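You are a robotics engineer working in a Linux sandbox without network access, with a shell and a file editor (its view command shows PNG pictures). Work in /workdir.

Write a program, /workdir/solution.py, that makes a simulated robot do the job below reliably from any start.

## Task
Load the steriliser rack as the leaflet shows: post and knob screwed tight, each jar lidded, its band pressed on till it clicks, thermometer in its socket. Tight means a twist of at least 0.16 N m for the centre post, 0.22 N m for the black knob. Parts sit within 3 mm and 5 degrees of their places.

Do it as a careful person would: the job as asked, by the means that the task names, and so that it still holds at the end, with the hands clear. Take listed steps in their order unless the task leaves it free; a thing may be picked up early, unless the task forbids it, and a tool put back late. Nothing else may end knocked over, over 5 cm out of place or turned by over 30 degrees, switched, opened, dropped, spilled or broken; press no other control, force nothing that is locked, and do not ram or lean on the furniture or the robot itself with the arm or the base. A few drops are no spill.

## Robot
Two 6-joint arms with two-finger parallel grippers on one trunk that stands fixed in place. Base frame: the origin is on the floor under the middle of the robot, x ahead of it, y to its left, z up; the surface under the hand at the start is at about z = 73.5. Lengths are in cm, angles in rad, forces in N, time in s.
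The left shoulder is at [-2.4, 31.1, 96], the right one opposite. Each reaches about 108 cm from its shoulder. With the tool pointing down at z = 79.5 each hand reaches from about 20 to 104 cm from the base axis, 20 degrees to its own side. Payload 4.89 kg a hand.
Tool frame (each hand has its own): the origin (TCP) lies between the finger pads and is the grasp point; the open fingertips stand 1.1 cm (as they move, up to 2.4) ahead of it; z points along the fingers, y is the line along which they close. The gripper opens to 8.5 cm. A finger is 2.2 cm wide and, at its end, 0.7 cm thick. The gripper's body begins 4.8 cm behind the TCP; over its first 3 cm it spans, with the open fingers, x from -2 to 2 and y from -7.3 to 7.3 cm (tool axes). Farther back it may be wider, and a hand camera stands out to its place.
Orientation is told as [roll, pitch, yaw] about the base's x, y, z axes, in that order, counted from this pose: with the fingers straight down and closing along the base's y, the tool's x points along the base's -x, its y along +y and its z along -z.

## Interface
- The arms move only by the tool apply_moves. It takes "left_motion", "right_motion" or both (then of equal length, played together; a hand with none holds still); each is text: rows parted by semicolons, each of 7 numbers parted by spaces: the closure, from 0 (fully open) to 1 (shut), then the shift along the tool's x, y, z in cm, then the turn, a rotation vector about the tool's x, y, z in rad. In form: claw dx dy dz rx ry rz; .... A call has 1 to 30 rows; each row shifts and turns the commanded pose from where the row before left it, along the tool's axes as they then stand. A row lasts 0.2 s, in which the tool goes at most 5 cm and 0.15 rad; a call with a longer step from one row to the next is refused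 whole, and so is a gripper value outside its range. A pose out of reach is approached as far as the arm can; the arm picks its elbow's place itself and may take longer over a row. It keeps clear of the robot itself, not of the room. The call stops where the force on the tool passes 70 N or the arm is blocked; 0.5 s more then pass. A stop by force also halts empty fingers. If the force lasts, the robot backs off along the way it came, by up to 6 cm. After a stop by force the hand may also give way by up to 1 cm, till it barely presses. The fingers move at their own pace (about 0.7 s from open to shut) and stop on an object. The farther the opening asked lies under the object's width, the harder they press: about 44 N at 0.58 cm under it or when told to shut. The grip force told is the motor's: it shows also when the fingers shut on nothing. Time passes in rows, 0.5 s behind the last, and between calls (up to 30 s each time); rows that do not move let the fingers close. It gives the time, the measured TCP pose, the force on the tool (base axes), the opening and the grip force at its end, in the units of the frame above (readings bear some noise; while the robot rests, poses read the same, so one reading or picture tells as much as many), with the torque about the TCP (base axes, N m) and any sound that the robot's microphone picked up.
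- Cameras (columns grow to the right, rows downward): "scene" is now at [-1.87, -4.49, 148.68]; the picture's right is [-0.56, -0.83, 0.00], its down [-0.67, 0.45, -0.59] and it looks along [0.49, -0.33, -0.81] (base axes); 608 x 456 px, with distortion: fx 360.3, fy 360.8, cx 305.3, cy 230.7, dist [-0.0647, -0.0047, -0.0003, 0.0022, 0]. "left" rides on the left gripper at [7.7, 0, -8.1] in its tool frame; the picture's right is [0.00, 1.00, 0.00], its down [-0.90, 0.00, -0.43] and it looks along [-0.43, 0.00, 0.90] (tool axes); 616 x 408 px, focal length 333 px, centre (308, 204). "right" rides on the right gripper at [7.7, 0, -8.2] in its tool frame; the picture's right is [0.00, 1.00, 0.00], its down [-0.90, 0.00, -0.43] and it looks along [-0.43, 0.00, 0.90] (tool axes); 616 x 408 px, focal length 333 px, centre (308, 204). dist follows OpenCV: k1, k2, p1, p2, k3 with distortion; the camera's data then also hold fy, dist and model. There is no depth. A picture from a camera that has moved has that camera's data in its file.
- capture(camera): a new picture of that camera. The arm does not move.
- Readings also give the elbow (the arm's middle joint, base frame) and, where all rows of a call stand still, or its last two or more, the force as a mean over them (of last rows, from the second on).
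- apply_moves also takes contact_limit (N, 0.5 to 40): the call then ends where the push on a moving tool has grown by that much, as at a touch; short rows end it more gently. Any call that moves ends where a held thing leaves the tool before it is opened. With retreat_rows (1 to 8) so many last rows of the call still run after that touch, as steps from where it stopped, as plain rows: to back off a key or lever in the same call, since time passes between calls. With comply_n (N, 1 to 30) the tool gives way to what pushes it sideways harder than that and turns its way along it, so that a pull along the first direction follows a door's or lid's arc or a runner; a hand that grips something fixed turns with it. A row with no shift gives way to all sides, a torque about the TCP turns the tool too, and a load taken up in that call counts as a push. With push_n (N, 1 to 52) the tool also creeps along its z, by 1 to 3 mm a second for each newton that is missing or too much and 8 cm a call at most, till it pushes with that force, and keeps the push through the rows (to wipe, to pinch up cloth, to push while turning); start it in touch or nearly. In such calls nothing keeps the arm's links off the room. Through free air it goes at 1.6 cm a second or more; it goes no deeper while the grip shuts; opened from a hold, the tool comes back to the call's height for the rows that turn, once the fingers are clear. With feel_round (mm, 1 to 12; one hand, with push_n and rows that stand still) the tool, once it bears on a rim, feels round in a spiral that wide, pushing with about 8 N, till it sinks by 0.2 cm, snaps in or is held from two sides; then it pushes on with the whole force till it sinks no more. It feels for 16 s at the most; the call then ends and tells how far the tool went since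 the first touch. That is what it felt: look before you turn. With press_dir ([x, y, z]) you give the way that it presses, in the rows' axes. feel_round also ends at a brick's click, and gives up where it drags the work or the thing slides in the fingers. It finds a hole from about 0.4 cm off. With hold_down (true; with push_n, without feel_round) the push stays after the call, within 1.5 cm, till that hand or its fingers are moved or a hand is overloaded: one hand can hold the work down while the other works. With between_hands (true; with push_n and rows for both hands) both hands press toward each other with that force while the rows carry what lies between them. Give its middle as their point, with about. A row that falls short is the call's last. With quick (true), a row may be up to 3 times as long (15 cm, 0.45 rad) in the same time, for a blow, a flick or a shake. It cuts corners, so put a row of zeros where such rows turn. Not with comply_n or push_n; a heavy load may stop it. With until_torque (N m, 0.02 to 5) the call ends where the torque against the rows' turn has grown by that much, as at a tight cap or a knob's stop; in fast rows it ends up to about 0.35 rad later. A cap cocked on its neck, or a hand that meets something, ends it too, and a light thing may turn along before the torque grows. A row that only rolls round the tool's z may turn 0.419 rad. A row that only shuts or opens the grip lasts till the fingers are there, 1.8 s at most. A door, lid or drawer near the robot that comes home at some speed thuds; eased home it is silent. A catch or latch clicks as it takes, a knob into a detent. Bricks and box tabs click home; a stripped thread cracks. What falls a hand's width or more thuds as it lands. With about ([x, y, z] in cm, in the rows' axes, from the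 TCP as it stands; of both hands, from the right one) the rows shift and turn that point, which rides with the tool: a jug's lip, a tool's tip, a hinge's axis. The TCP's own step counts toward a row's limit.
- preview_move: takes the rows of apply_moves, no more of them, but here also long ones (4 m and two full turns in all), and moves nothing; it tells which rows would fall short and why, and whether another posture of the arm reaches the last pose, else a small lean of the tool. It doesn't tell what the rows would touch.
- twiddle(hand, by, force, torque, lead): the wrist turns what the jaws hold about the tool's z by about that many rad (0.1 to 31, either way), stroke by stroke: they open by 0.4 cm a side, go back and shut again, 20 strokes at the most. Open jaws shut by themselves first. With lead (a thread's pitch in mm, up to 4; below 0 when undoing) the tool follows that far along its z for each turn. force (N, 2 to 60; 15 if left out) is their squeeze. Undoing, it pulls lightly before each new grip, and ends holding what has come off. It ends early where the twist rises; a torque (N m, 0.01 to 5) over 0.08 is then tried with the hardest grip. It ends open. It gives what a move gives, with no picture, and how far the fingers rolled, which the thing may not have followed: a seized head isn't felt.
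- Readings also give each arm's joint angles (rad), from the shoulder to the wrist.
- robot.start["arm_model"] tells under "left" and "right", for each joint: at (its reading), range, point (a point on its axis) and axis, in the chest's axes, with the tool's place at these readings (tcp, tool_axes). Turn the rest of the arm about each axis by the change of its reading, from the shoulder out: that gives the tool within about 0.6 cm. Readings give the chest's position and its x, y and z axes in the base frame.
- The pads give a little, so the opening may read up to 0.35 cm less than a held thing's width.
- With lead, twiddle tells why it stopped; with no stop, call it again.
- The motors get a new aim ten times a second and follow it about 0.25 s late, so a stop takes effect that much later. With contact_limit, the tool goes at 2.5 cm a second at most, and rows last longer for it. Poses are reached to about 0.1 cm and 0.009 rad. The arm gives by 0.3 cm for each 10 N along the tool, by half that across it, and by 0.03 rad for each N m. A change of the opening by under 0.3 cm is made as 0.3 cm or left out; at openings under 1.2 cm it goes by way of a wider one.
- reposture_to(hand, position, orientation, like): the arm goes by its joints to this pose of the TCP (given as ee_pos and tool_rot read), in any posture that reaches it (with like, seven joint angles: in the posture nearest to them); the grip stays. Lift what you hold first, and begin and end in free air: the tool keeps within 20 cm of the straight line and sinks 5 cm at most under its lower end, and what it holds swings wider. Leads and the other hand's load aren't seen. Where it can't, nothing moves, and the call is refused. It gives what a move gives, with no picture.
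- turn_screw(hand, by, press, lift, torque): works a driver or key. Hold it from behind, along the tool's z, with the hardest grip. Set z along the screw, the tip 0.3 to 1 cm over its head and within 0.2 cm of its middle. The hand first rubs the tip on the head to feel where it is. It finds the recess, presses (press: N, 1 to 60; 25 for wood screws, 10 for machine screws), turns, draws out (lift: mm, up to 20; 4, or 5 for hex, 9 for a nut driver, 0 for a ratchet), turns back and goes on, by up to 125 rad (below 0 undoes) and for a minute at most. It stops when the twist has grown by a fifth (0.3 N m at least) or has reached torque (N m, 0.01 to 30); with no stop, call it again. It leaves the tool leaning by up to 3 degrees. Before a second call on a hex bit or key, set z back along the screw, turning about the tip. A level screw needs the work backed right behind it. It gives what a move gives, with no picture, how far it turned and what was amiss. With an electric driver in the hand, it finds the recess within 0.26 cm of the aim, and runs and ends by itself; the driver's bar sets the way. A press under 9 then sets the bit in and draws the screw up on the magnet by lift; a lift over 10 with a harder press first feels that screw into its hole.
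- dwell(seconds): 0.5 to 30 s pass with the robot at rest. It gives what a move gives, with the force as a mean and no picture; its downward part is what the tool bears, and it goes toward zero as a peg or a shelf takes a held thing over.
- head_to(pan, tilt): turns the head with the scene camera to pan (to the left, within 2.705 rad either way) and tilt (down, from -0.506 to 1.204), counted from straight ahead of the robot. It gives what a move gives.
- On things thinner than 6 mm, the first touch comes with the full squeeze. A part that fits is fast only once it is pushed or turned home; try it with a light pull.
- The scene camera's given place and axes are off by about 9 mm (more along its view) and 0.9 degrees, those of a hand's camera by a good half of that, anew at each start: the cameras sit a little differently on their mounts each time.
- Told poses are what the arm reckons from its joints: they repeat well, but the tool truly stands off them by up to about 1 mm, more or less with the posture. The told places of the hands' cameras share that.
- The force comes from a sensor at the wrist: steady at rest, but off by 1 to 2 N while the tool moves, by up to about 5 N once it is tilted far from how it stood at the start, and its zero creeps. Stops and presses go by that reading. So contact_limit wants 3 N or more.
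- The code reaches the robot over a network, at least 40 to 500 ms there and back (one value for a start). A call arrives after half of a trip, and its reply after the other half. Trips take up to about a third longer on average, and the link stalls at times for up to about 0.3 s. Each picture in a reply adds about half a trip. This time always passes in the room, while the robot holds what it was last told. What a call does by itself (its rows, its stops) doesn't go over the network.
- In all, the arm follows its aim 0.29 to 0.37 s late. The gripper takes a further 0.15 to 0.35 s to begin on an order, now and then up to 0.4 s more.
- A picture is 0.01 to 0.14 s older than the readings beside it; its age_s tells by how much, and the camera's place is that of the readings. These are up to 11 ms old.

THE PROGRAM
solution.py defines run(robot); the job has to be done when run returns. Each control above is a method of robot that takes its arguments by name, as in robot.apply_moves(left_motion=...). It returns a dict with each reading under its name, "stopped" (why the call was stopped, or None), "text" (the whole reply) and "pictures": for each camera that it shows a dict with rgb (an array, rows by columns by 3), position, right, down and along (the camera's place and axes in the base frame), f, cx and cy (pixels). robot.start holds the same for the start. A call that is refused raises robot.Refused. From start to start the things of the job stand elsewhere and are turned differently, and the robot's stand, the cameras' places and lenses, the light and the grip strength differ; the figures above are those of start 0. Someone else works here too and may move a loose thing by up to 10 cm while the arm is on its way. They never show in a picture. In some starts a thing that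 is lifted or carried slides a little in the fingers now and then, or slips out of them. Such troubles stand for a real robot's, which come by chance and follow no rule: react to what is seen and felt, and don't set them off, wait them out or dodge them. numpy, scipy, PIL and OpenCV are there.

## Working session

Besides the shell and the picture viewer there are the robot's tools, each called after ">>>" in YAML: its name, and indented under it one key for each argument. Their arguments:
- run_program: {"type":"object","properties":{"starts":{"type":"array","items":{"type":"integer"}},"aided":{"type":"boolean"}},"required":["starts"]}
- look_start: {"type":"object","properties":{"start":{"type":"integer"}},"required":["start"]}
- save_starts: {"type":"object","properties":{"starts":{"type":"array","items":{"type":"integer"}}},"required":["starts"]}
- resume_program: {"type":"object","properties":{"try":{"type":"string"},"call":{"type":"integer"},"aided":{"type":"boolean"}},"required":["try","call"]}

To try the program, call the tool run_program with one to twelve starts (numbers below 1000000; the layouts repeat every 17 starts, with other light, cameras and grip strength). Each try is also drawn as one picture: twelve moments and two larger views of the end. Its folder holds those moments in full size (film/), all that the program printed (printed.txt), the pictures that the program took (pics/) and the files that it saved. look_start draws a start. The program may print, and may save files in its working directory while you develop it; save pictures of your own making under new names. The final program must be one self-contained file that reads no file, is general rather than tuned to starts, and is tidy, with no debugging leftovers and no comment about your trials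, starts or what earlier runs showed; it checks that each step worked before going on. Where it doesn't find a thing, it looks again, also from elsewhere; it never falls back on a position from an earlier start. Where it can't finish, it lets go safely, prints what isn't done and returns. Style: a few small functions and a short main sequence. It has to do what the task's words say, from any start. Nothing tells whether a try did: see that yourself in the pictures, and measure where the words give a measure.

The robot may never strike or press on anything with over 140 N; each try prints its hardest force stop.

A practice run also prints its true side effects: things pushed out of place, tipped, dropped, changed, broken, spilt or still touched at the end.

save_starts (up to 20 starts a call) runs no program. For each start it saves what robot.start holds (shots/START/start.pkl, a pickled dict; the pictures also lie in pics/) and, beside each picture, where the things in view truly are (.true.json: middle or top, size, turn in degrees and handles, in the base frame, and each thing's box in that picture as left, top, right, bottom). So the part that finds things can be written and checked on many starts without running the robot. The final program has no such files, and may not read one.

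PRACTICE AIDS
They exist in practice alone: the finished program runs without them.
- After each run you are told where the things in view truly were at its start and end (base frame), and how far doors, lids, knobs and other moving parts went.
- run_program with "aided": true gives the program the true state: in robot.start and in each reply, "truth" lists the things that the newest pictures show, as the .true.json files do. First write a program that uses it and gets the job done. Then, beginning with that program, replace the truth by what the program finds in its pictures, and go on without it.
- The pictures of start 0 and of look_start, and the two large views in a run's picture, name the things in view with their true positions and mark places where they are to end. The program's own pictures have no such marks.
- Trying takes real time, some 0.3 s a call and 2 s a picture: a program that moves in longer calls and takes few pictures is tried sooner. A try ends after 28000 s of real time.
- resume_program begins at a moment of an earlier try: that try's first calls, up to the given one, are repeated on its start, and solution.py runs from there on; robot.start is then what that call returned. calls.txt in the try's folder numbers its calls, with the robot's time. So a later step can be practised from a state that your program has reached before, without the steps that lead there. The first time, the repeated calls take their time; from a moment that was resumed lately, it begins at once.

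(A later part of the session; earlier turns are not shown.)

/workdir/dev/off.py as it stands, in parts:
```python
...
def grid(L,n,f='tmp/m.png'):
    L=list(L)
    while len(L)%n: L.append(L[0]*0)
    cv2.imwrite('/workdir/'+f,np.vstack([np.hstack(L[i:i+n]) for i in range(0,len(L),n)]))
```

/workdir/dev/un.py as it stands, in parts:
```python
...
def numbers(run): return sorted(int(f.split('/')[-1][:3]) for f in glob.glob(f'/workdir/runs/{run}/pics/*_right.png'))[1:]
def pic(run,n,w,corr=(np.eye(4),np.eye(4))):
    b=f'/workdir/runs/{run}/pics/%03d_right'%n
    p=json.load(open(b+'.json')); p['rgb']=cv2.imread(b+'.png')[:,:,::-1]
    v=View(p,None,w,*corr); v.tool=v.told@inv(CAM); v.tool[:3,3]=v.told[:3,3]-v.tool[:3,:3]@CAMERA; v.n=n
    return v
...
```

>>> run_program:
  starts: [136,137,138,139,140,141,142,143,144,145,146,147]

```text
start 136: the program ran to its end; ended at 1528 s after 610 calls; force stops 0; side effects: none; picture: runs/040_start136/film.png
truly, at the start (base frame, cm): steriliser rack middle [54.6, -42.6, 76.3], turned -89.0 degrees; jar of cherries middle [46.4, -18.5, 77.2], turned -171.0 degrees; jar of cherries middle [53.1, 9.4, 77.2], turned -92.0 degrees; jar of cherries middle [39.6, 1.1, 77.2], turned 177.0 degrees; jar of cherries middle [31.0, -7.3, 77.2], turned -101.0 degrees; jar of cherries middle [57.4, -23.2, 77.2], turned -19.0 degrees; glass lid middle [46.0, -73.7, 75.0], turned 56.0 degrees; glass lid middle [37.4, -52.7, 75.0], turned 122.0 degrees; glass lid middle [56.1, -58.2, 75.0], turned 55.0 degrees; glass lid middle [34.9, -75.8, 75.0], turned 149.0 degrees; glass lid middle [49.6, -85.8, 75.0], turned 4.0 degrees; blue hold-down star middle [60.7, -7.5, 74.8], turned 95.0 degrees; dial thermometer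 middle [36.5, -63.8, 74.6], turned -97.0 degrees; centre post middle [62.2, -65.8, 80.9], turned -90.0 degrees; brass band middle [31.6, -35.2, 74.3], turned -106.0 degrees; brass band middle [54.5, -70.6, 74.3], turned -101.0 degrees
truly, at the end (base frame, cm): steriliser rack middle [54.7, -42.6, 76.3], turned -89.0 degrees; jar of cherries middle [49.4, -46.6, 78.4], turned 78.0 degrees; jar of cherries middle [56.7, -36.3, 78.4], turned 149.0 degrees; jar of cherries middle [61.3, -42.5, 78.4], turned 102.0 degrees; jar of cherries middle [49.4, -38.8, 78.4], turned -138.0 degrees; jar of cherries middle [56.8, -48.9, 78.4], turned -101.0 degrees; glass lid middle [49.4, -46.6, 83.0], turned 109.0 degrees; glass lid middle [56.7, -36.3, 83.0], turned -169.0 degrees; glass lid middle [56.9, -48.9, 83.0], turned 85.0 degrees; glass lid middle [61.4, -42.5, 83.0], turned -158.0 degrees; glass lid middle [49.4, -38.7, 83.0], turned 50.0 degrees; blue hold-down star middle [54.1, -42.3, 84.5], turned 55.0 degrees; dial thermometer middle [45.3, -42.7, 81.4], turned -32.0 degrees; centre post middle [54.7, -42.6, 80.9], turned -60.0 degrees; brass band middle [56.8, -48.9, 82.4], turned -165.0 degrees; brass band middle [49.4, -46.6, 82.4], turned -40.0 degrees
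lid: the fingers missed it
The rack is loaded.

start 137: the program ran to its end; ended at 1347 s after 615 calls; force stops 0; side effects: none; picture: runs/040_start137/film.png
truly, at the start (base frame, cm): steriliser rack middle [67.9, -44.9, 76.3], turned 178.0 degrees; jar of cherries middle [52.1, -29.5, 77.2], turned -171.0 degrees; jar of cherries middle [40.6, -23.6, 77.2], turned 53.0 degrees; jar of cherries middle [52.6, -13.1, 77.2], turned -36.0 degrees; jar of cherries middle [42.7, -9.0, 77.2], turned -50.0 degrees; jar of cherries middle [65.2, -29.0, 77.2], turned -98.0 degrees; glass lid middle [72.4, -93.2, 75.0], turned -95.0 degrees; glass lid middle [64.2, -79.9, 75.0], turned -39.0 degrees; glass lid middle [43.0, -76.9, 75.0], turned 24.0 degrees; glass lid middle [52.9, -82.4, 75.0], turned 2.0 degrees; blue hold-down star middle [70.0, -12.1, 74.8], turned -54.0 degrees; dial thermometer middle [56.5, -74.1, 74.6], turned 57.0 degrees; centre post middle [74.3, -70.2, 80.9], turned -87.0 degrees; brass band middle [37.1, -56.1, 74.3], turned -165.0 degrees; brass band middle [62.4, -61.1, 74.3], turned 96.0 degrees; brass band middle [49.0, -39.1, 74.3], turned 177.0 degrees
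truly, at the end (base frame, cm): steriliser rack middle [68.0, -44.9, 76.3], turned 178.0 degrees; jar of cherries middle [67.8, -51.5, 78.4], turned -96.0 degrees; jar of cherries middle [74.2, -47.1, 78.4], turned 69.0 degrees; jar of cherries middle [72.1, -39.7, 78.4], turned -142.0 degrees; jar of cherries middle [64.4, -39.4, 78.4], turned -81.0 degrees; jar of cherries middle [61.7, -46.7, 78.4], turned -41.0 degrees; glass lid middle [64.4, -39.4, 83.0], turned -59.0 degrees; glass lid middle [61.7, -46.8, 83.0], turned -11.0 degrees; glass lid middle [74.3, -47.2, 83.0], turned 177.0 degrees; glass lid middle [72.1, -39.7, 83.0], turned 89.0 degrees; glass lid middle [67.8, -51.4, 83.0], turned 8.0 degrees; blue hold-down star middle [68.6, -45.1, 84.5], turned -110.0 degrees; dial thermometer middle [68.3, -35.6, 81.4], turned 3.0 degrees; centre post middle [68.0, -44.9, 80.9], turned -64.0 degrees; brass band middle [72.1, -39.7, 82.4], turned -58.0 degrees; brass band middle [61.7, -46.7, 82.4], turned 71.0 degrees
jar: it is not where it was
The rack is loaded.

start 138: the program ran to its end; ended at 1415 s after 573 calls; force stops 0; side effects: none; picture: runs/040_start138/film.png
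truly, at the start (base frame, cm): steriliser rack middle [58.6, -51.0, 76.3], turned -90.0 degrees; jar of cherries middle [42.5, -42.0, 77.2], turned 115.0 degrees; jar of cherries middle [39.7, -32.3, 77.2], turned 2.0 degrees; jar of cherries middle [43.7, -22.4, 77.2], turned -98.0 degrees; jar of cherries middle [37.5, -11.5, 77.2], turned 77.0 degrees; jar of cherries middle [71.5, -34.1, 77.2], turned -96.0 degrees; glass lid middle [41.8, -57.1, 75.0], turned -6.0 degrees; glass lid middle [70.2, -93.7, 75.0], turned -134.0 degrees; glass lid middle [40.7, -66.2, 75.0], turned 58.0 degrees; glass lid middle [38.9, -78.5, 75.0], turned 78.0 degrees; glass lid middle [47.7, -103.9, 75.0], turned -90.0 degrees; blue hold-down star middle [61.4, -16.9, 74.8], turned -46.0 degrees; dial thermometer middle [45.1, -71.5, 74.6], turned -32.0 degrees; centre post middle [67.2, -75.8, 80.9], turned -90.0 degrees; brass band middle [67.0, -67.6, 74.3], turned -148.0 degrees; brass band middle [55.0, -80.0, 74.3], turned -74.0 degrees
truly, at the end (base frame, cm): steriliser rack middle [58.6, -51.0, 76.3], turned -90.0 degrees; jar of cherries middle [53.3, -47.2, 78.4], turned 138.0 degrees; jar of cherries middle [60.7, -57.3, 78.4], turned -64.0 degrees; jar of cherries middle [53.4, -54.9, 78.4], turned 149.0 degrees; jar of cherries middle [65.3, -51.0, 78.4], turned 8.0 degrees; jar of cherries middle [60.7, -44.7, 78.4], turned -171.0 degrees; glass lid middle [53.3, -47.2, 83.0], turned 17.0 degrees; glass lid middle [53.4, -54.8, 83.0], turned -96.0 degrees; glass lid middle [65.4, -51.0, 83.0], turned 88.0 degrees; glass lid middle [60.7, -57.3, 83.0], turned 177.0 degrees; glass lid middle [60.7, -44.7, 83.0], turned -1.0 degrees; blue hold-down star middle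 [59.3, -51.0, 84.5], turned -90.0 degrees; dial thermometer middle [49.3, -51.0, 81.4], turned 59.0 degrees; centre post middle [58.6, -51.0, 80.9], turned -68.0 degrees; brass band middle [60.7, -57.3, 82.4], turned -118.0 degrees; brass band middle [60.7, -44.7, 82.4], turned -127.0 degrees
The rack is loaded.

start 139: the program ran to its end; ended at 1279 s after 578 calls; force stops 0; side effects: none; picture: runs/040_start139/film.png
truly, at the start (base frame, cm): steriliser rack middle [55.2, -39.5, 76.3], turned -90.0 degrees; jar of cherries middle [35.8, -46.3, 77.2], turned -13.0 degrees; jar of cherries middle [45.9, -13.1, 77.2], turned -113.0 degrees; jar of cherries middle [38.5, -28.2, 77.2], turned 180.0 degrees; jar of cherries middle [32.5, -19.5, 77.2], turned 107.0 degrees; jar of cherries middle [56.5, -23.5, 77.2], turned -94.0 degrees; glass lid middle [36.7, -71.5, 75.0], turned -173.0 degrees; glass lid middle [55.7, -90.0, 75.0], turned -112.0 degrees; glass lid middle [64.5, -56.6, 75.0], turned 9.0 degrees; glass lid middle [39.0, -57.6, 75.0], turned -143.0 degrees; glass lid middle [24.5, -77.8, 75.0], turned -143.0 degrees; blue hold-down star middle [60.0, -7.1, 74.8], turned -54.0 degrees; dial thermometer middle [46.9, -81.2, 74.6], turned -131.0 degrees; centre post middle [62.7, -65.6, 80.9], turned -88.0 degrees; brass band middle [56.6, -56.3, 74.3], turned -100.0 degrees; brass band middle [65.6, -88.8, 74.3], turned 70.0 degrees
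truly, at the end (base frame, cm): steriliser rack middle [55.2, -39.5, 76.3], turned -90.0 degrees; jar of cherries middle [57.3, -33.2, 78.4], turned -58.0 degrees; jar of cherries middle [61.8, -39.5, 78.4], turned -173.0 degrees; jar of cherries middle [49.9, -35.5, 78.4], turned 179.0 degrees; jar of cherries middle [49.9, -43.3, 78.4], turned -7.0 degrees; jar of cherries middle [57.2, -45.8, 78.4], turned 145.0 degrees; glass lid middle [50.0, -35.5, 83.0], turned -121.0 degrees; glass lid middle [49.9, -43.3, 83.0], turned -67.0 degrees; glass lid middle [57.2, -45.9, 83.0], turned 10.0 degrees; glass lid middle [57.4, -33.3, 83.0], turned -75.0 degrees; glass lid middle [61.8, -39.6, 83.0], turned -76.0 degrees; blue hold-down star middle [55.8, -39.5, 84.5], turned -91.0 degrees; dial thermometer middle [45.9, -39.5, 81.4], turned 106.0 degrees; centre post middle [55.2, -39.5, 80.9], turned -60.0 degrees; brass band middle [49.9, -43.3, 82.4], turned -10.0 degrees; brass band middle [49.9, -35.5, 82.4], turned 70.0 degrees
The rack is loaded.

start 140: the program ran to its end; ended at 1436 s after 632 calls; force stops 0; side effects: none; picture: runs/040_start140/film.png
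truly, at the start (base frame, cm): steriliser rack middle [53.6, -41.0, 76.3], turned -90.0 degrees; jar of cherries middle [31.3, -25.4, 77.2], turned 80.0 degrees; jar of cherries middle [46.1, -15.1, 77.2], turned -110.0 degrees; jar of cherries middle [25.8, -3.4, 77.2], turned 158.0 degrees; jar of cherries middle [39.0, 7.4, 77.2], turned 73.0 degrees; jar of cherries middle [49.8, -23.9, 77.2], turned -83.0 degrees; glass lid middle [34.7, -65.7, 75.0], turned -103.0 degrees; glass lid middle [63.9, -60.5, 75.0], turned -89.0 degrees; glass lid middle [25.5, -88.6, 75.0], turned -80.0 degrees; glass lid middle [45.6, -69.9, 75.0], turned 125.0 degrees; glass lid middle [39.0, -90.9, 75.0], turned -164.0 degrees; blue hold-down star middle [60.0, -7.1, 74.8], turned -54.0 degrees; dial thermometer middle [52.2, -65.3, 74.6], turned -167.0 degrees; centre post middle [62.4, -68.3, 80.9], turned -83.0 degrees; brass band middle [37.3, -45.4, 74.3], turned 173.0 degrees; brass band middle [31.4, -75.8, 74.3], turned 176.0 degrees
truly, at the end (base frame, cm): steriliser rack middle [53.6, -41.0, 76.3], turned -90.0 degrees; jar of cherries middle [55.8, -34.7, 78.4], turned -10.0 degrees; jar of cherries middle [55.7, -47.2, 78.4], turned 168.0 degrees; jar of cherries middle [60.3, -41.0, 78.4], turned 75.0 degrees; jar of cherries middle [48.4, -37.0, 78.4], turned 28.0 degrees; jar of cherries middle [48.4, -44.9, 78.4], turned -157.0 degrees; glass lid middle [55.8, -34.6, 83.0], turned -21.0 degrees; glass lid middle [55.8, -47.2, 83.0], turned -88.0 degrees; glass lid middle [60.4, -41.0, 83.0], turned -13.0 degrees; glass lid middle [48.5, -44.9, 83.0], turned 170.0 degrees; blue hold-down star middle [54.3, -40.9, 84.5], turned -90.0 degrees; dial thermometer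 middle [44.3, -40.8, 81.4], turned -6.0 degrees; centre post middle [53.6, -41.0, 80.9], turned -55.0 degrees; brass band middle [48.4, -44.9, 82.4], turned -136.0 degrees; brass band middle [55.8, -34.7, 82.4], turned -36.0 degrees; brass band middle [55.7, -47.2, 82.4], turned -159.0 degrees
lid: the fingers missed it
The rack is loaded.

start 141: the program ran to its end; ended at 1601 s after 660 calls; force stops 0; side effects: none; picture: runs/040_start141/film.png
truly, at the start (base frame, cm): steriliser rack middle [51.7, -46.8, 76.3], turned 3.0 degrees; jar of cherries middle [49.1, -30.6, 77.2], turned -75.0 degrees; jar of cherries middle [39.5, -17.8, 77.2], turned -175.0 degrees; jar of cherries middle [70.0, -32.8, 77.2], turned 179.0 degrees; jar of cherries middle [29.8, -0.8, 77.2], turned 125.0 degrees; jar of cherries middle [59.8, -30.5, 77.2], turned -90.0 degrees; glass lid middle [49.5, -83.2, 75.0], turned 114.0 degrees; blue hold-down star middle [61.0, -10.8, 74.8], turned -57.0 degrees; dial thermometer middle [66.4, -79.9, 75.1], turned 75.0 degrees; brass band middle [32.2, -69.5, 74.3], turned 27.0 degrees; brass band middle [62.1, -62.5, 74.3], turned -98.0 degrees; brass band middle [47.0, -63.6, 74.3], turned 174.0 degrees; brass band middle [53.3, -73.5, 74.3], turned -121.0 degrees; brass band middle [56.0, 7.0, 74.3], turned 88.0 degrees; black knob middle [72.8, -65.5, 74.6], turned 69.0 degrees; leaflet middle [86.1, -22.0, 86.8], turned -90.0 degrees
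truly, at the end (base frame, cm): steriliser rack middle [51.7, -46.9, 76.3], turned 3.0 degrees; jar of cherries middle [58.0, -44.6, 78.4], turned -12.0 degrees; jar of cherries middle [45.4, -45.1, 78.4], turned 173.0 degrees; jar of cherries middle [55.9, -52.0, 78.4], turned -178.0 degrees; jar of cherries middle [51.5, -40.2, 78.4], turned 12.0 degrees; jar of cherries middle [48.1, -52.5, 78.4], turned -170.0 degrees; glass lid middle [55.8, -52.0, 83.0], turned 147.0 degrees; glass lid middle [57.9, -44.6, 83.0], turned -139.0 degrees; glass lid middle [51.5, -40.2, 83.0], turned 34.0 degrees; glass lid middle [45.4, -45.1, 83.0], turned -161.0 degrees; blue hold-down star middle [52.1, -47.3, 84.5], turned -142.0 degrees; dial thermometer middle [52.1, -56.2, 81.4], turned 8.0 degrees; centre post middle [51.7, -46.9, 80.9], turned -67.0 degrees; brass band middle [51.5, -40.2, 82.4], turned 7.0 degrees; brass band middle [55.9, -52.0, 82.4], turned -125.0 degrees; brass band middle [58.0, -44.6, 82.4], turned 71.0 degrees
thermometer: it slipped
The rack is loaded.

start 142: the program ran to its end; ended at 1224 s after 578 calls; force stops 0; side effects: none; picture: runs/040_start142/film.png
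truly, at the start (base frame, cm): steriliser rack middle [58.6, -46.0, 76.3], turned -90.0 degrees; jar of cherries middle [41.9, -33.6, 77.2], turned -147.0 degrees; jar of cherries middle [43.0, -23.7, 77.2], turned -52.0 degrees; jar of cherries middle [47.5, -10.7, 77.2], turned 157.0 degrees; jar of cherries middle [36.8, -2.5, 77.2], turned 36.0 degrees; jar of cherries middle [67.4, -28.8, 77.2], turned 12.0 degrees; glass lid middle [51.3, -93.5, 75.0], turned -178.0 degrees; glass lid middle [50.9, -82.9, 75.0], turned -80.0 degrees; glass lid middle [58.7, -85.8, 75.0], turned 90.0 degrees; glass lid middle [53.0, -101.1, 75.0], turned -79.0 degrees; glass lid middle [30.4, -92.3, 75.0], turned -4.0 degrees; blue hold-down star middle [64.7, -12.1, 74.8], turned -52.0 degrees; dial thermometer middle [44.6, -58.5, 74.6], turned -31.0 degrees; centre post middle [69.3, -72.3, 80.9], turned -89.0 degrees; brass band middle [46.2, -74.4, 74.3], turned 108.0 degrees; brass band middle [64.1, -62.4, 74.3], turned 62.0 degrees
truly, at the end (base frame, cm): steriliser rack middle [58.6, -46.0, 76.3], turned -90.0 degrees; jar of cherries middle [60.7, -52.3, 78.4], turned 146.0 degrees; jar of cherries middle [53.3, -49.9, 78.4], turned -7.0 degrees; jar of cherries middle [60.8, -39.7, 78.4], turned 52.0 degrees; jar of cherries middle [53.3, -42.1, 78.4], turned 1.0 degrees; jar of cherries middle [65.3, -46.0, 78.4], turned -26.0 degrees; glass lid middle [65.4, -46.0, 83.0], turned -134.0 degrees; glass lid middle [53.3, -49.9, 83.0], turned -42.0 degrees; glass lid middle [60.8, -39.6, 83.0], turned 165.0 degrees; glass lid middle [53.4, -42.2, 83.0], turned -34.0 degrees; glass lid middle [60.7, -52.3, 83.0], turned 43.0 degrees; blue hold-down star middle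 [58.8, -46.6, 84.5], turned -162.0 degrees; dial thermometer middle [49.5, -45.8, 81.4], turned -11.0 degrees; centre post middle [58.6, -46.0, 80.9], turned -68.0 degrees; brass band middle [53.3, -49.9, 82.4], turned -163.0 degrees; brass band middle [60.7, -52.3, 82.4], turned 18.0 degrees
The rack is loaded.

start 143: the program ran to its end; ended at 1411 s after 588 calls; force stops 0; side effects: none; picture: runs/040_start143/film.png
truly, at the start (base frame, cm): steriliser rack middle [53.8, -40.8, 76.3], turned -89.0 degrees; jar of cherries middle [51.5, -24.5, 77.2], turned 123.0 degrees; jar of cherries middle [34.1, -5.4, 77.2], turned -125.0 degrees; jar of cherries middle [44.4, -3.0, 77.2], turned -76.0 degrees; jar of cherries middle [28.9, 5.4, 77.2], turned -61.0 degrees; jar of cherries middle [36.2, -22.1, 77.2], turned -110.0 degrees; glass lid middle [34.3, -42.6, 75.0], turned 13.0 degrees; glass lid middle [28.6, -66.4, 75.0], turned 94.0 degrees; glass lid middle [46.2, -82.7, 75.0], turned 65.0 degrees; glass lid middle [39.7, -64.6, 75.0], turned 35.0 degrees; glass lid middle [47.3, -93.5, 75.0], turned -124.0 degrees; blue hold-down star middle [60.0, -7.1, 74.8], turned -54.0 degrees; dial thermometer middle [36.0, -59.7, 74.6], turned -7.0 degrees; centre post middle [56.9, -68.3, 80.9], turned -103.0 degrees; brass band middle [28.7, -77.1, 74.3], turned -101.0 degrees; brass band middle [47.9, -59.5, 74.3], turned 8.0 degrees
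truly, at the end (base frame, cm): steriliser rack middle [53.7, -40.8, 76.3], turned -90.0 degrees; jar of cherries middle [55.7, -47.1, 78.4], turned 87.0 degrees; jar of cherries middle [48.4, -36.9, 78.4], turned -163.0 degrees; jar of cherries middle [48.4, -44.8, 78.4], turned 159.0 degrees; jar of cherries middle [55.7, -34.5, 78.4], turned 166.0 degrees; jar of cherries middle [60.4, -40.7, 78.4], turned -162.0 degrees; glass lid middle [55.7, -47.1, 83.0], turned 23.0 degrees; glass lid middle [48.4, -36.9, 83.0], turned 124.0 degrees; glass lid middle [60.5, -40.8, 83.0], turned 112.0 degrees; glass lid middle [48.3, -44.8, 83.0], turned 19.0 degrees; glass lid middle [55.7, -34.4, 83.0], turned -40.0 degrees; blue hold-down star middle [53.9, -41.4, 84.5], turned -162.0 degrees; dial thermometer middle [44.6, -40.9, 81.4], turned 60.0 degrees; centre post middle [53.7, -40.8, 80.9], turned -71.0 degrees; brass band middle [48.4, -36.9, 82.4], turned -56.0 degrees; brass band middle [55.7, -47.1, 82.4], turned -27.0 degrees
jar: it is not where it was
The rack is loaded.

start 144: the program ran to its end; ended at 1456 s after 635 calls; force stops 0; side effects: none; picture: runs/040_start144/film.png
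truly, at the start (base frame, cm): steriliser rack middle [53.6, -41.0, 76.3], turned -90.0 degrees; jar of cherries middle [36.6, -21.8, 77.2], turned -106.0 degrees; jar of cherries middle [45.8, -4.0, 77.2], turned -145.0 degrees; jar of cherries middle [51.7, -24.0, 77.2], turned -143.0 degrees; jar of cherries middle [45.9, 6.6, 77.2], turned -31.0 degrees; jar of cherries middle [63.5, -21.9, 77.2], turned 31.0 degrees; glass lid middle [33.9, -36.7, 75.0], turned -8.0 degrees; glass lid middle [28.2, -58.5, 75.0], turned -160.0 degrees; glass lid middle [42.4, -96.0, 75.0], turned -152.0 degrees; glass lid middle [66.2, -56.1, 75.0], turned -87.0 degrees; glass lid middle [47.7, -74.1, 75.0], turned 163.0 degrees; blue hold-down star middle [60.7, -5.6, 74.8], turned -93.0 degrees; dial thermometer middle [63.8, -79.6, 74.6], turned 1.0 degrees; centre post middle [65.3, -65.3, 80.9], turned -118.0 degrees; brass band middle [48.8, -58.1, 74.3], turned -94.0 degrees; brass band middle [65.2, -94.4, 74.3], turned 91.0 degrees
truly, at the end (base frame, cm): steriliser rack middle [53.6, -41.0, 76.3], turned -90.0 degrees; jar of cherries middle [55.7, -34.8, 78.4], turned 157.0 degrees; jar of cherries middle [48.3, -44.9, 78.4], turned 90.0 degrees; jar of cherries middle [55.7, -47.3, 78.4], turned 172.0 degrees; jar of cherries middle [48.3, -37.1, 78.4], turned -68.0 degrees; jar of cherries middle [60.2, -40.9, 78.4], turned -14.0 degrees; glass lid middle [55.6, -47.3, 83.0], turned -16.0 degrees; glass lid middle [48.2, -44.9, 83.0], turned -85.0 degrees; glass lid middle [55.7, -34.8, 83.0], turned -62.0 degrees; glass lid middle [48.3, -37.2, 83.0], turned -87.0 degrees; glass lid middle [60.3, -40.9, 83.0], turned -159.0 degrees; blue hold-down star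 middle [54.2, -41.0, 84.5], turned -90.0 degrees; dial thermometer middle [44.3, -41.0, 81.4], turned -60.0 degrees; centre post middle [53.6, -41.0, 80.9], turned -92.0 degrees; brass band middle [55.7, -47.3, 82.4], turned -108.0 degrees; brass band middle [60.2, -40.9, 82.4], turned 136.0 degrees
jar: it is not where it was
The rack is loaded.

start 145: the program ran to its end; ended at 1495 s after 622 calls; force stops 0; side effects: none; picture: runs/040_start145/film.png
truly, at the start (base frame, cm): steriliser rack middle [63.6, -46.0, 76.3], turned -90.0 degrees; jar of cherries middle [46.9, -12.8, 77.2], turned -100.0 degrees; jar of cherries middle [55.6, -17.8, 77.2], turned -103.0 degrees; jar of cherries middle [61.4, -29.4, 77.2], turned -138.0 degrees; jar of cherries middle [41.1, 6.8, 77.2], turned -150.0 degrees; jar of cherries middle [72.7, -30.0, 77.2], turned 174.0 degrees; glass lid middle [44.2, -33.9, 75.0], turned -149.0 degrees; glass lid middle [45.6, -43.8, 75.0], turned 91.0 degrees; glass lid middle [61.0, -62.8, 75.0], turned -36.0 degrees; glass lid middle [47.6, -94.5, 75.0], turned 36.0 degrees; glass lid middle [59.0, -94.4, 75.0], turned 161.0 degrees; blue hold-down star middle [70.0, -12.1, 74.8], turned -54.0 degrees; dial thermometer middle [77.7, -51.7, 74.6], turned 151.0 degrees; centre post middle [72.0, -71.4, 80.9], turned -99.0 degrees; brass band middle [73.1, -62.6, 74.3], turned -138.0 degrees; brass band middle [56.0, -71.8, 74.3], turned -169.0 degrees
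truly, at the end (base frame, cm): steriliser rack middle [63.6, -46.0, 76.3], turned -90.0 degrees; jar of cherries middle [58.2, -49.9, 78.4], turned 139.0 degrees; jar of cherries middle [58.3, -42.1, 78.4], turned -110.0 degrees; jar of cherries middle [65.7, -52.3, 78.4], turned 177.0 degrees; jar of cherries middle [65.7, -39.7, 78.4], turned 83.0 degrees; jar of cherries middle [70.2, -46.1, 78.4], turned 138.0 degrees; glass lid middle [65.7, -39.7, 83.0], turned -120.0 degrees; glass lid middle [70.3, -46.1, 83.0], turned 100.0 degrees; glass lid middle [65.6, -52.2, 83.0], turned -28.0 degrees; glass lid middle [58.1, -49.9, 83.0], turned 82.0 degrees; glass lid middle [58.4, -42.1, 83.0], turned -146.0 degrees; blue hold-down star middle [63.8, -46.5, 84.5], turned -162.0 degrees; dial thermometer middle [54.3, -46.0, 81.4], turned -9.0 degrees; centre post middle [63.6, -46.0, 80.9], turned -66.0 degrees; brass band middle [65.7, -52.3, 82.4], turned 162.0 degrees; brass band middle [70.2, -46.1, 82.4], turned -122.0 degrees
lid: the fingers missed it
The rack is loaded.

start 146: the program ran to its end; ended at 1388 s after 590 calls; force stops 0; side effects: none; picture: runs/040_start146/film.png
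truly, at the start (base frame, cm): steriliser rack middle [64.8, -46.5, 76.3], turned -88.0 degrees; jar of cherries middle [36.7, -30.2, 77.2], turned 153.0 degrees; jar of cherries middle [46.6, -36.9, 77.2], turned -6.0 degrees; jar of cherries middle [46.7, -23.1, 77.2], turned -49.0 degrees; jar of cherries middle [44.2, -7.1, 77.2], turned -97.0 degrees; jar of cherries middle [72.3, -30.0, 77.2], turned 38.0 degrees; glass lid middle [58.0, -67.4, 75.0], turned -165.0 degrees; glass lid middle [43.4, -45.5, 75.0], turned 95.0 degrees; glass lid middle [61.8, -86.1, 75.0], turned -168.0 degrees; glass lid middle [55.0, -100.0, 75.0], turned 59.0 degrees; glass lid middle [63.3, -93.5, 75.0], turned -170.0 degrees; blue hold-down star middle [66.2, -12.6, 74.8], turned -45.0 degrees; dial thermometer middle [77.1, -69.9, 75.3], turned -44.0 degrees; centre post middle [73.1, -69.5, 80.9], turned -84.0 degrees; brass band middle [72.3, -61.8, 74.3], turned 90.0 degrees; brass band middle [34.8, -79.5, 74.3], turned 124.0 degrees
truly, at the end (base frame, cm): steriliser rack middle [64.8, -46.5, 76.3], turned -88.0 degrees; jar of cherries middle [59.5, -50.5, 78.4], turned 58.0 degrees; jar of cherries middle [67.1, -52.8, 78.4], turned -63.0 degrees; jar of cherries middle [71.5, -46.3, 78.4], turned -93.0 degrees; jar of cherries middle [59.4, -42.8, 78.4], turned -124.0 degrees; jar of cherries middle [66.7, -40.2, 78.4], turned -42.0 degrees; glass lid middle [59.4, -42.8, 83.0], turned -141.0 degrees; glass lid middle [67.1, -52.8, 83.0], turned 89.0 degrees; glass lid middle [59.5, -50.5, 83.0], turned -128.0 degrees; glass lid middle [71.5, -46.3, 83.0], turned 107.0 degrees; glass lid middle [66.6, -40.2, 83.0], turned -91.0 degrees; blue hold-down star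 middle [65.5, -46.5, 84.5], turned -88.0 degrees; dial thermometer middle [55.6, -46.6, 81.4], turned -136.0 degrees; centre post middle [64.8, -46.5, 80.9], turned -68.0 degrees; brass band middle [67.1, -52.8, 82.4], turned 91.0 degrees; brass band middle [71.5, -46.3, 82.4], turned -166.0 degrees
The rack is loaded.

start 147: the program ran to its end; ended at 1332 s after 581 calls; force stops 0; side effects: none; picture: runs/040_start147/film.png
truly, at the start (base frame, cm): steriliser rack middle [56.3, -43.6, 76.3], turned -87.0 degrees; jar of cherries middle [33.0, -26.2, 77.2], turned -160.0 degrees; jar of cherries middle [43.2, -8.5, 77.2], turned -69.0 degrees; jar of cherries middle [59.1, -21.0, 77.2], turned 6.0 degrees; jar of cherries middle [27.6, -0.8, 77.2], turned 109.0 degrees; jar of cherries middle [51.4, -28.0, 77.2], turned 179.0 degrees; glass lid middle [31.4, -50.0, 75.0], turned 54.0 degrees; glass lid middle [40.0, -54.2, 75.0], turned -66.0 degrees; glass lid middle [44.0, -73.2, 75.0], turned -92.0 degrees; glass lid middle [45.5, -81.4, 75.0], turned -94.0 degrees; glass lid middle [56.5, -93.2, 75.0], turned 77.0 degrees; blue hold-down star middle [58.7, -3.9, 74.8], turned -77.0 degrees; dial thermometer middle [55.8, -81.2, 74.6], turned -127.0 degrees; centre post middle [62.2, -65.8, 80.9], turned -90.0 degrees; brass band middle [51.0, -62.6, 74.3], turned 170.0 degrees; brass band middle [55.5, -73.2, 74.3], turned 71.0 degrees
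truly, at the end (base frame, cm): steriliser rack middle [56.2, -43.6, 76.3], turned -87.0 degrees; jar of cherries middle [50.7, -40.1, 78.4], turned -165.0 degrees; jar of cherries middle [51.1, -47.8, 78.4], turned 166.0 degrees; jar of cherries middle [62.8, -43.2, 78.4], turned -37.0 degrees; jar of cherries middle [58.0, -37.3, 78.4], turned -16.0 degrees; jar of cherries middle [58.6, -49.8, 78.4], turned 152.0 degrees; glass lid middle [58.6, -49.8, 83.0], turned 78.0 degrees; glass lid middle [58.0, -37.3, 83.0], turned 4.0 degrees; glass lid middle [62.8, -43.2, 83.0], turned -60.0 degrees; glass lid middle [50.7, -40.1, 83.0], turned -46.0 degrees; glass lid middle [51.1, -47.8, 83.0], turned 117.0 degrees; blue hold-down star middle [56.9, -43.6, 84.5], turned -88.0 degrees; dial thermometer middle [46.9, -44.0, 81.4], turned 132.0 degrees; centre post middle [56.2, -43.6, 80.9], turned -66.0 degrees; brass band middle [51.1, -47.8, 82.4], turned -112.0 degrees; brass band middle [58.6, -49.8, 82.4], turned -24.0 degrees
The rack is loaded.
```

```bash
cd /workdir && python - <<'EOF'
import cv2,numpy as np,json,glob,sys
sys.path.insert(0,'dev')
from un import *
R={136:(54.7,-42.6),137:(68,-44.9),138:(58.6,-51),139:(55.2,-39.5),140:(53.6,-41),141:(51.7,-46.9),142:(58.6,-46),143:(53.7,-40.8),144:(53.6,-41),145:(63.6,-46),146:(64.8,-46.5),147:(56.2,-43.6)}
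L=[]
for s,(x,y) in R.items():
    run=f'040_start{s}'; ns=numbers(run); v=pic(run,ns[-1],5)
    im=cv2.resize(v.picture['rgb'][:,:,::-1],(420,278),interpolation=cv2.INTER_AREA).copy(); cv2.putText(im,str(s),(3,18),0,0.6,(255,255,0),2); L.append(im)
grid(L,4)
EOF
```

```text
(no output)
```

View /workdir/tmp/m.png

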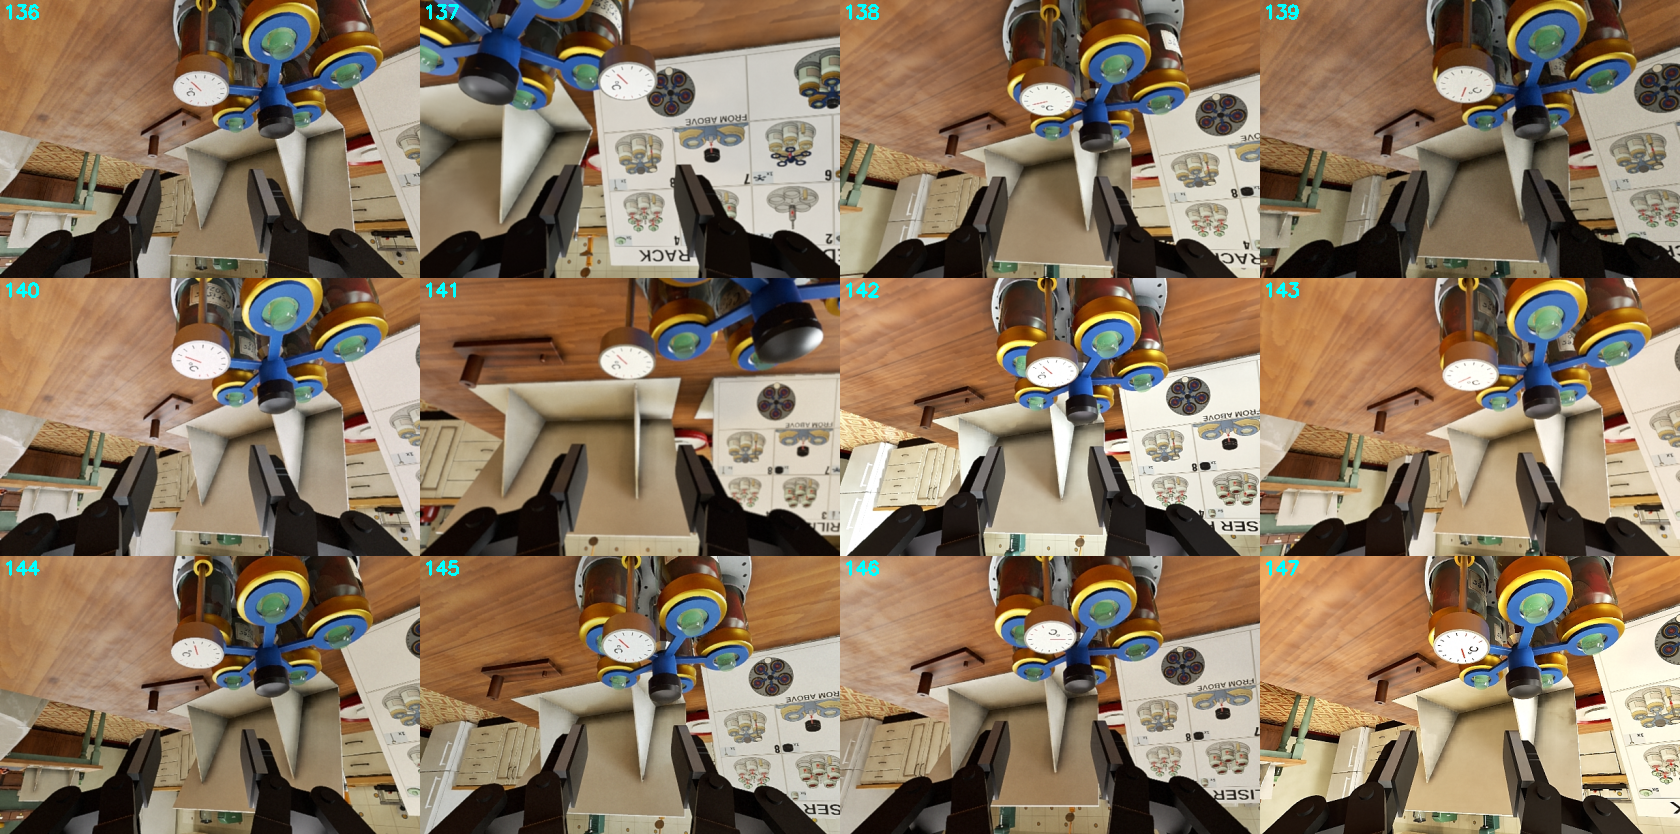

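View /workdir/runs/040_start145/film.png

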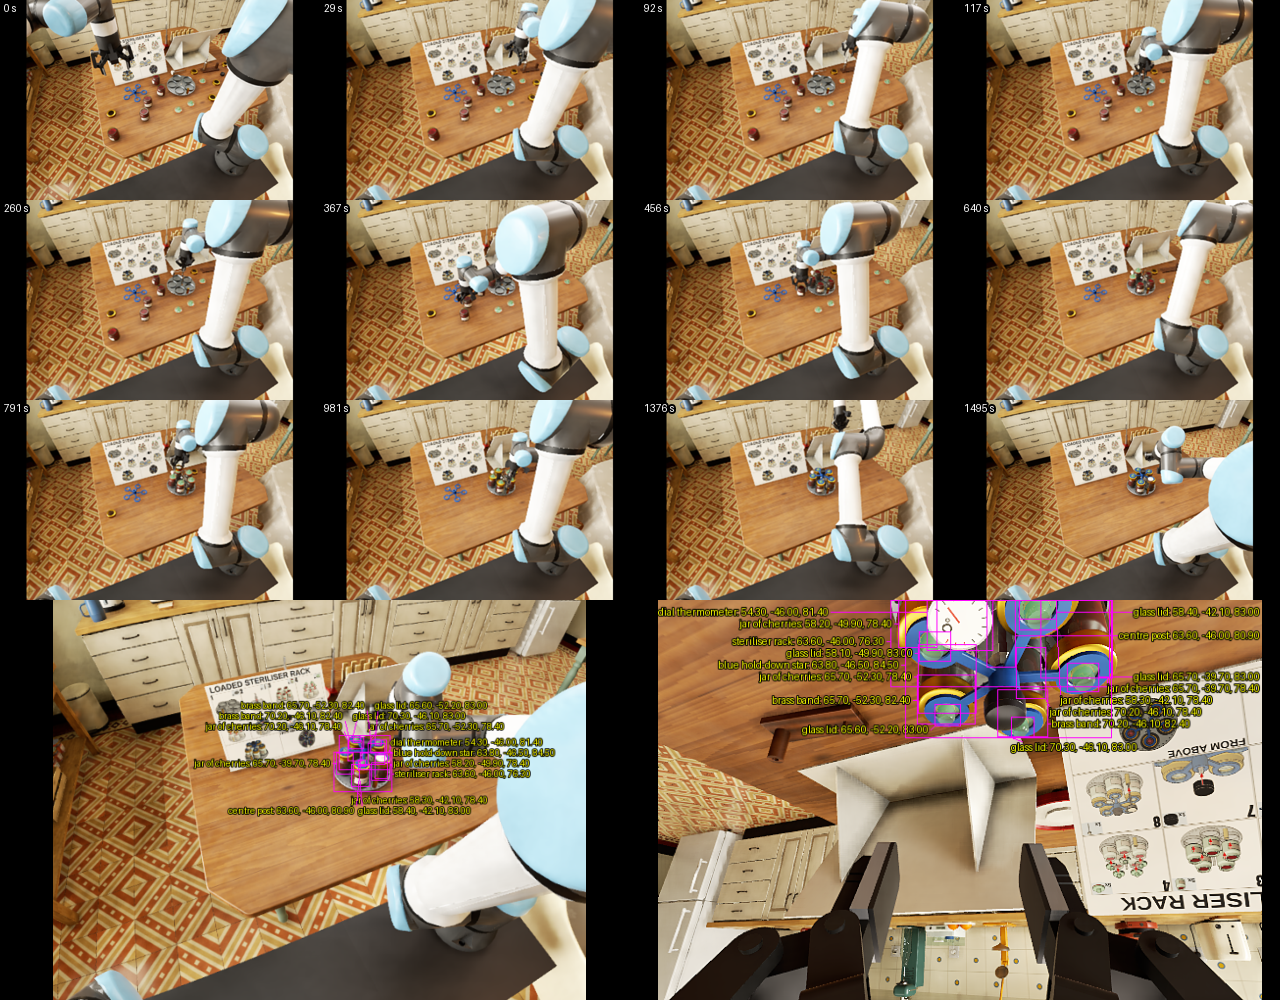

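```bash
cd /workdir && cmp solution.py tmp/sol_040.py && echo "identical to the tested build" && python -m py_compile solution.py && echo compiles && wc -l solution.py && grep -nE "open\(|truth|pickle|imwrite|imread|np\.(save|load)|^import|^from" solution.py
```

```text
identical to the tested build
compiles
1219 solution.py
6:from dataclasses import dataclass, replace
7:from functools import cached_property, partial
8:from itertools import product
10:import cv2
11:import numpy as np
12:from numpy.linalg import inv, norm
13:from scipy.optimize import least_squares
14:from scipy.spatial.transform import Rotation
522:    def open(self, width):
886:    hand.open(grip.width - 0.72)
898:    hand.open(grip.opening)
989:    hand.open(max(hand.width, hand.load.grip.width if hand.load else 0) + 1.3)
1014:    hand.open(width)
```

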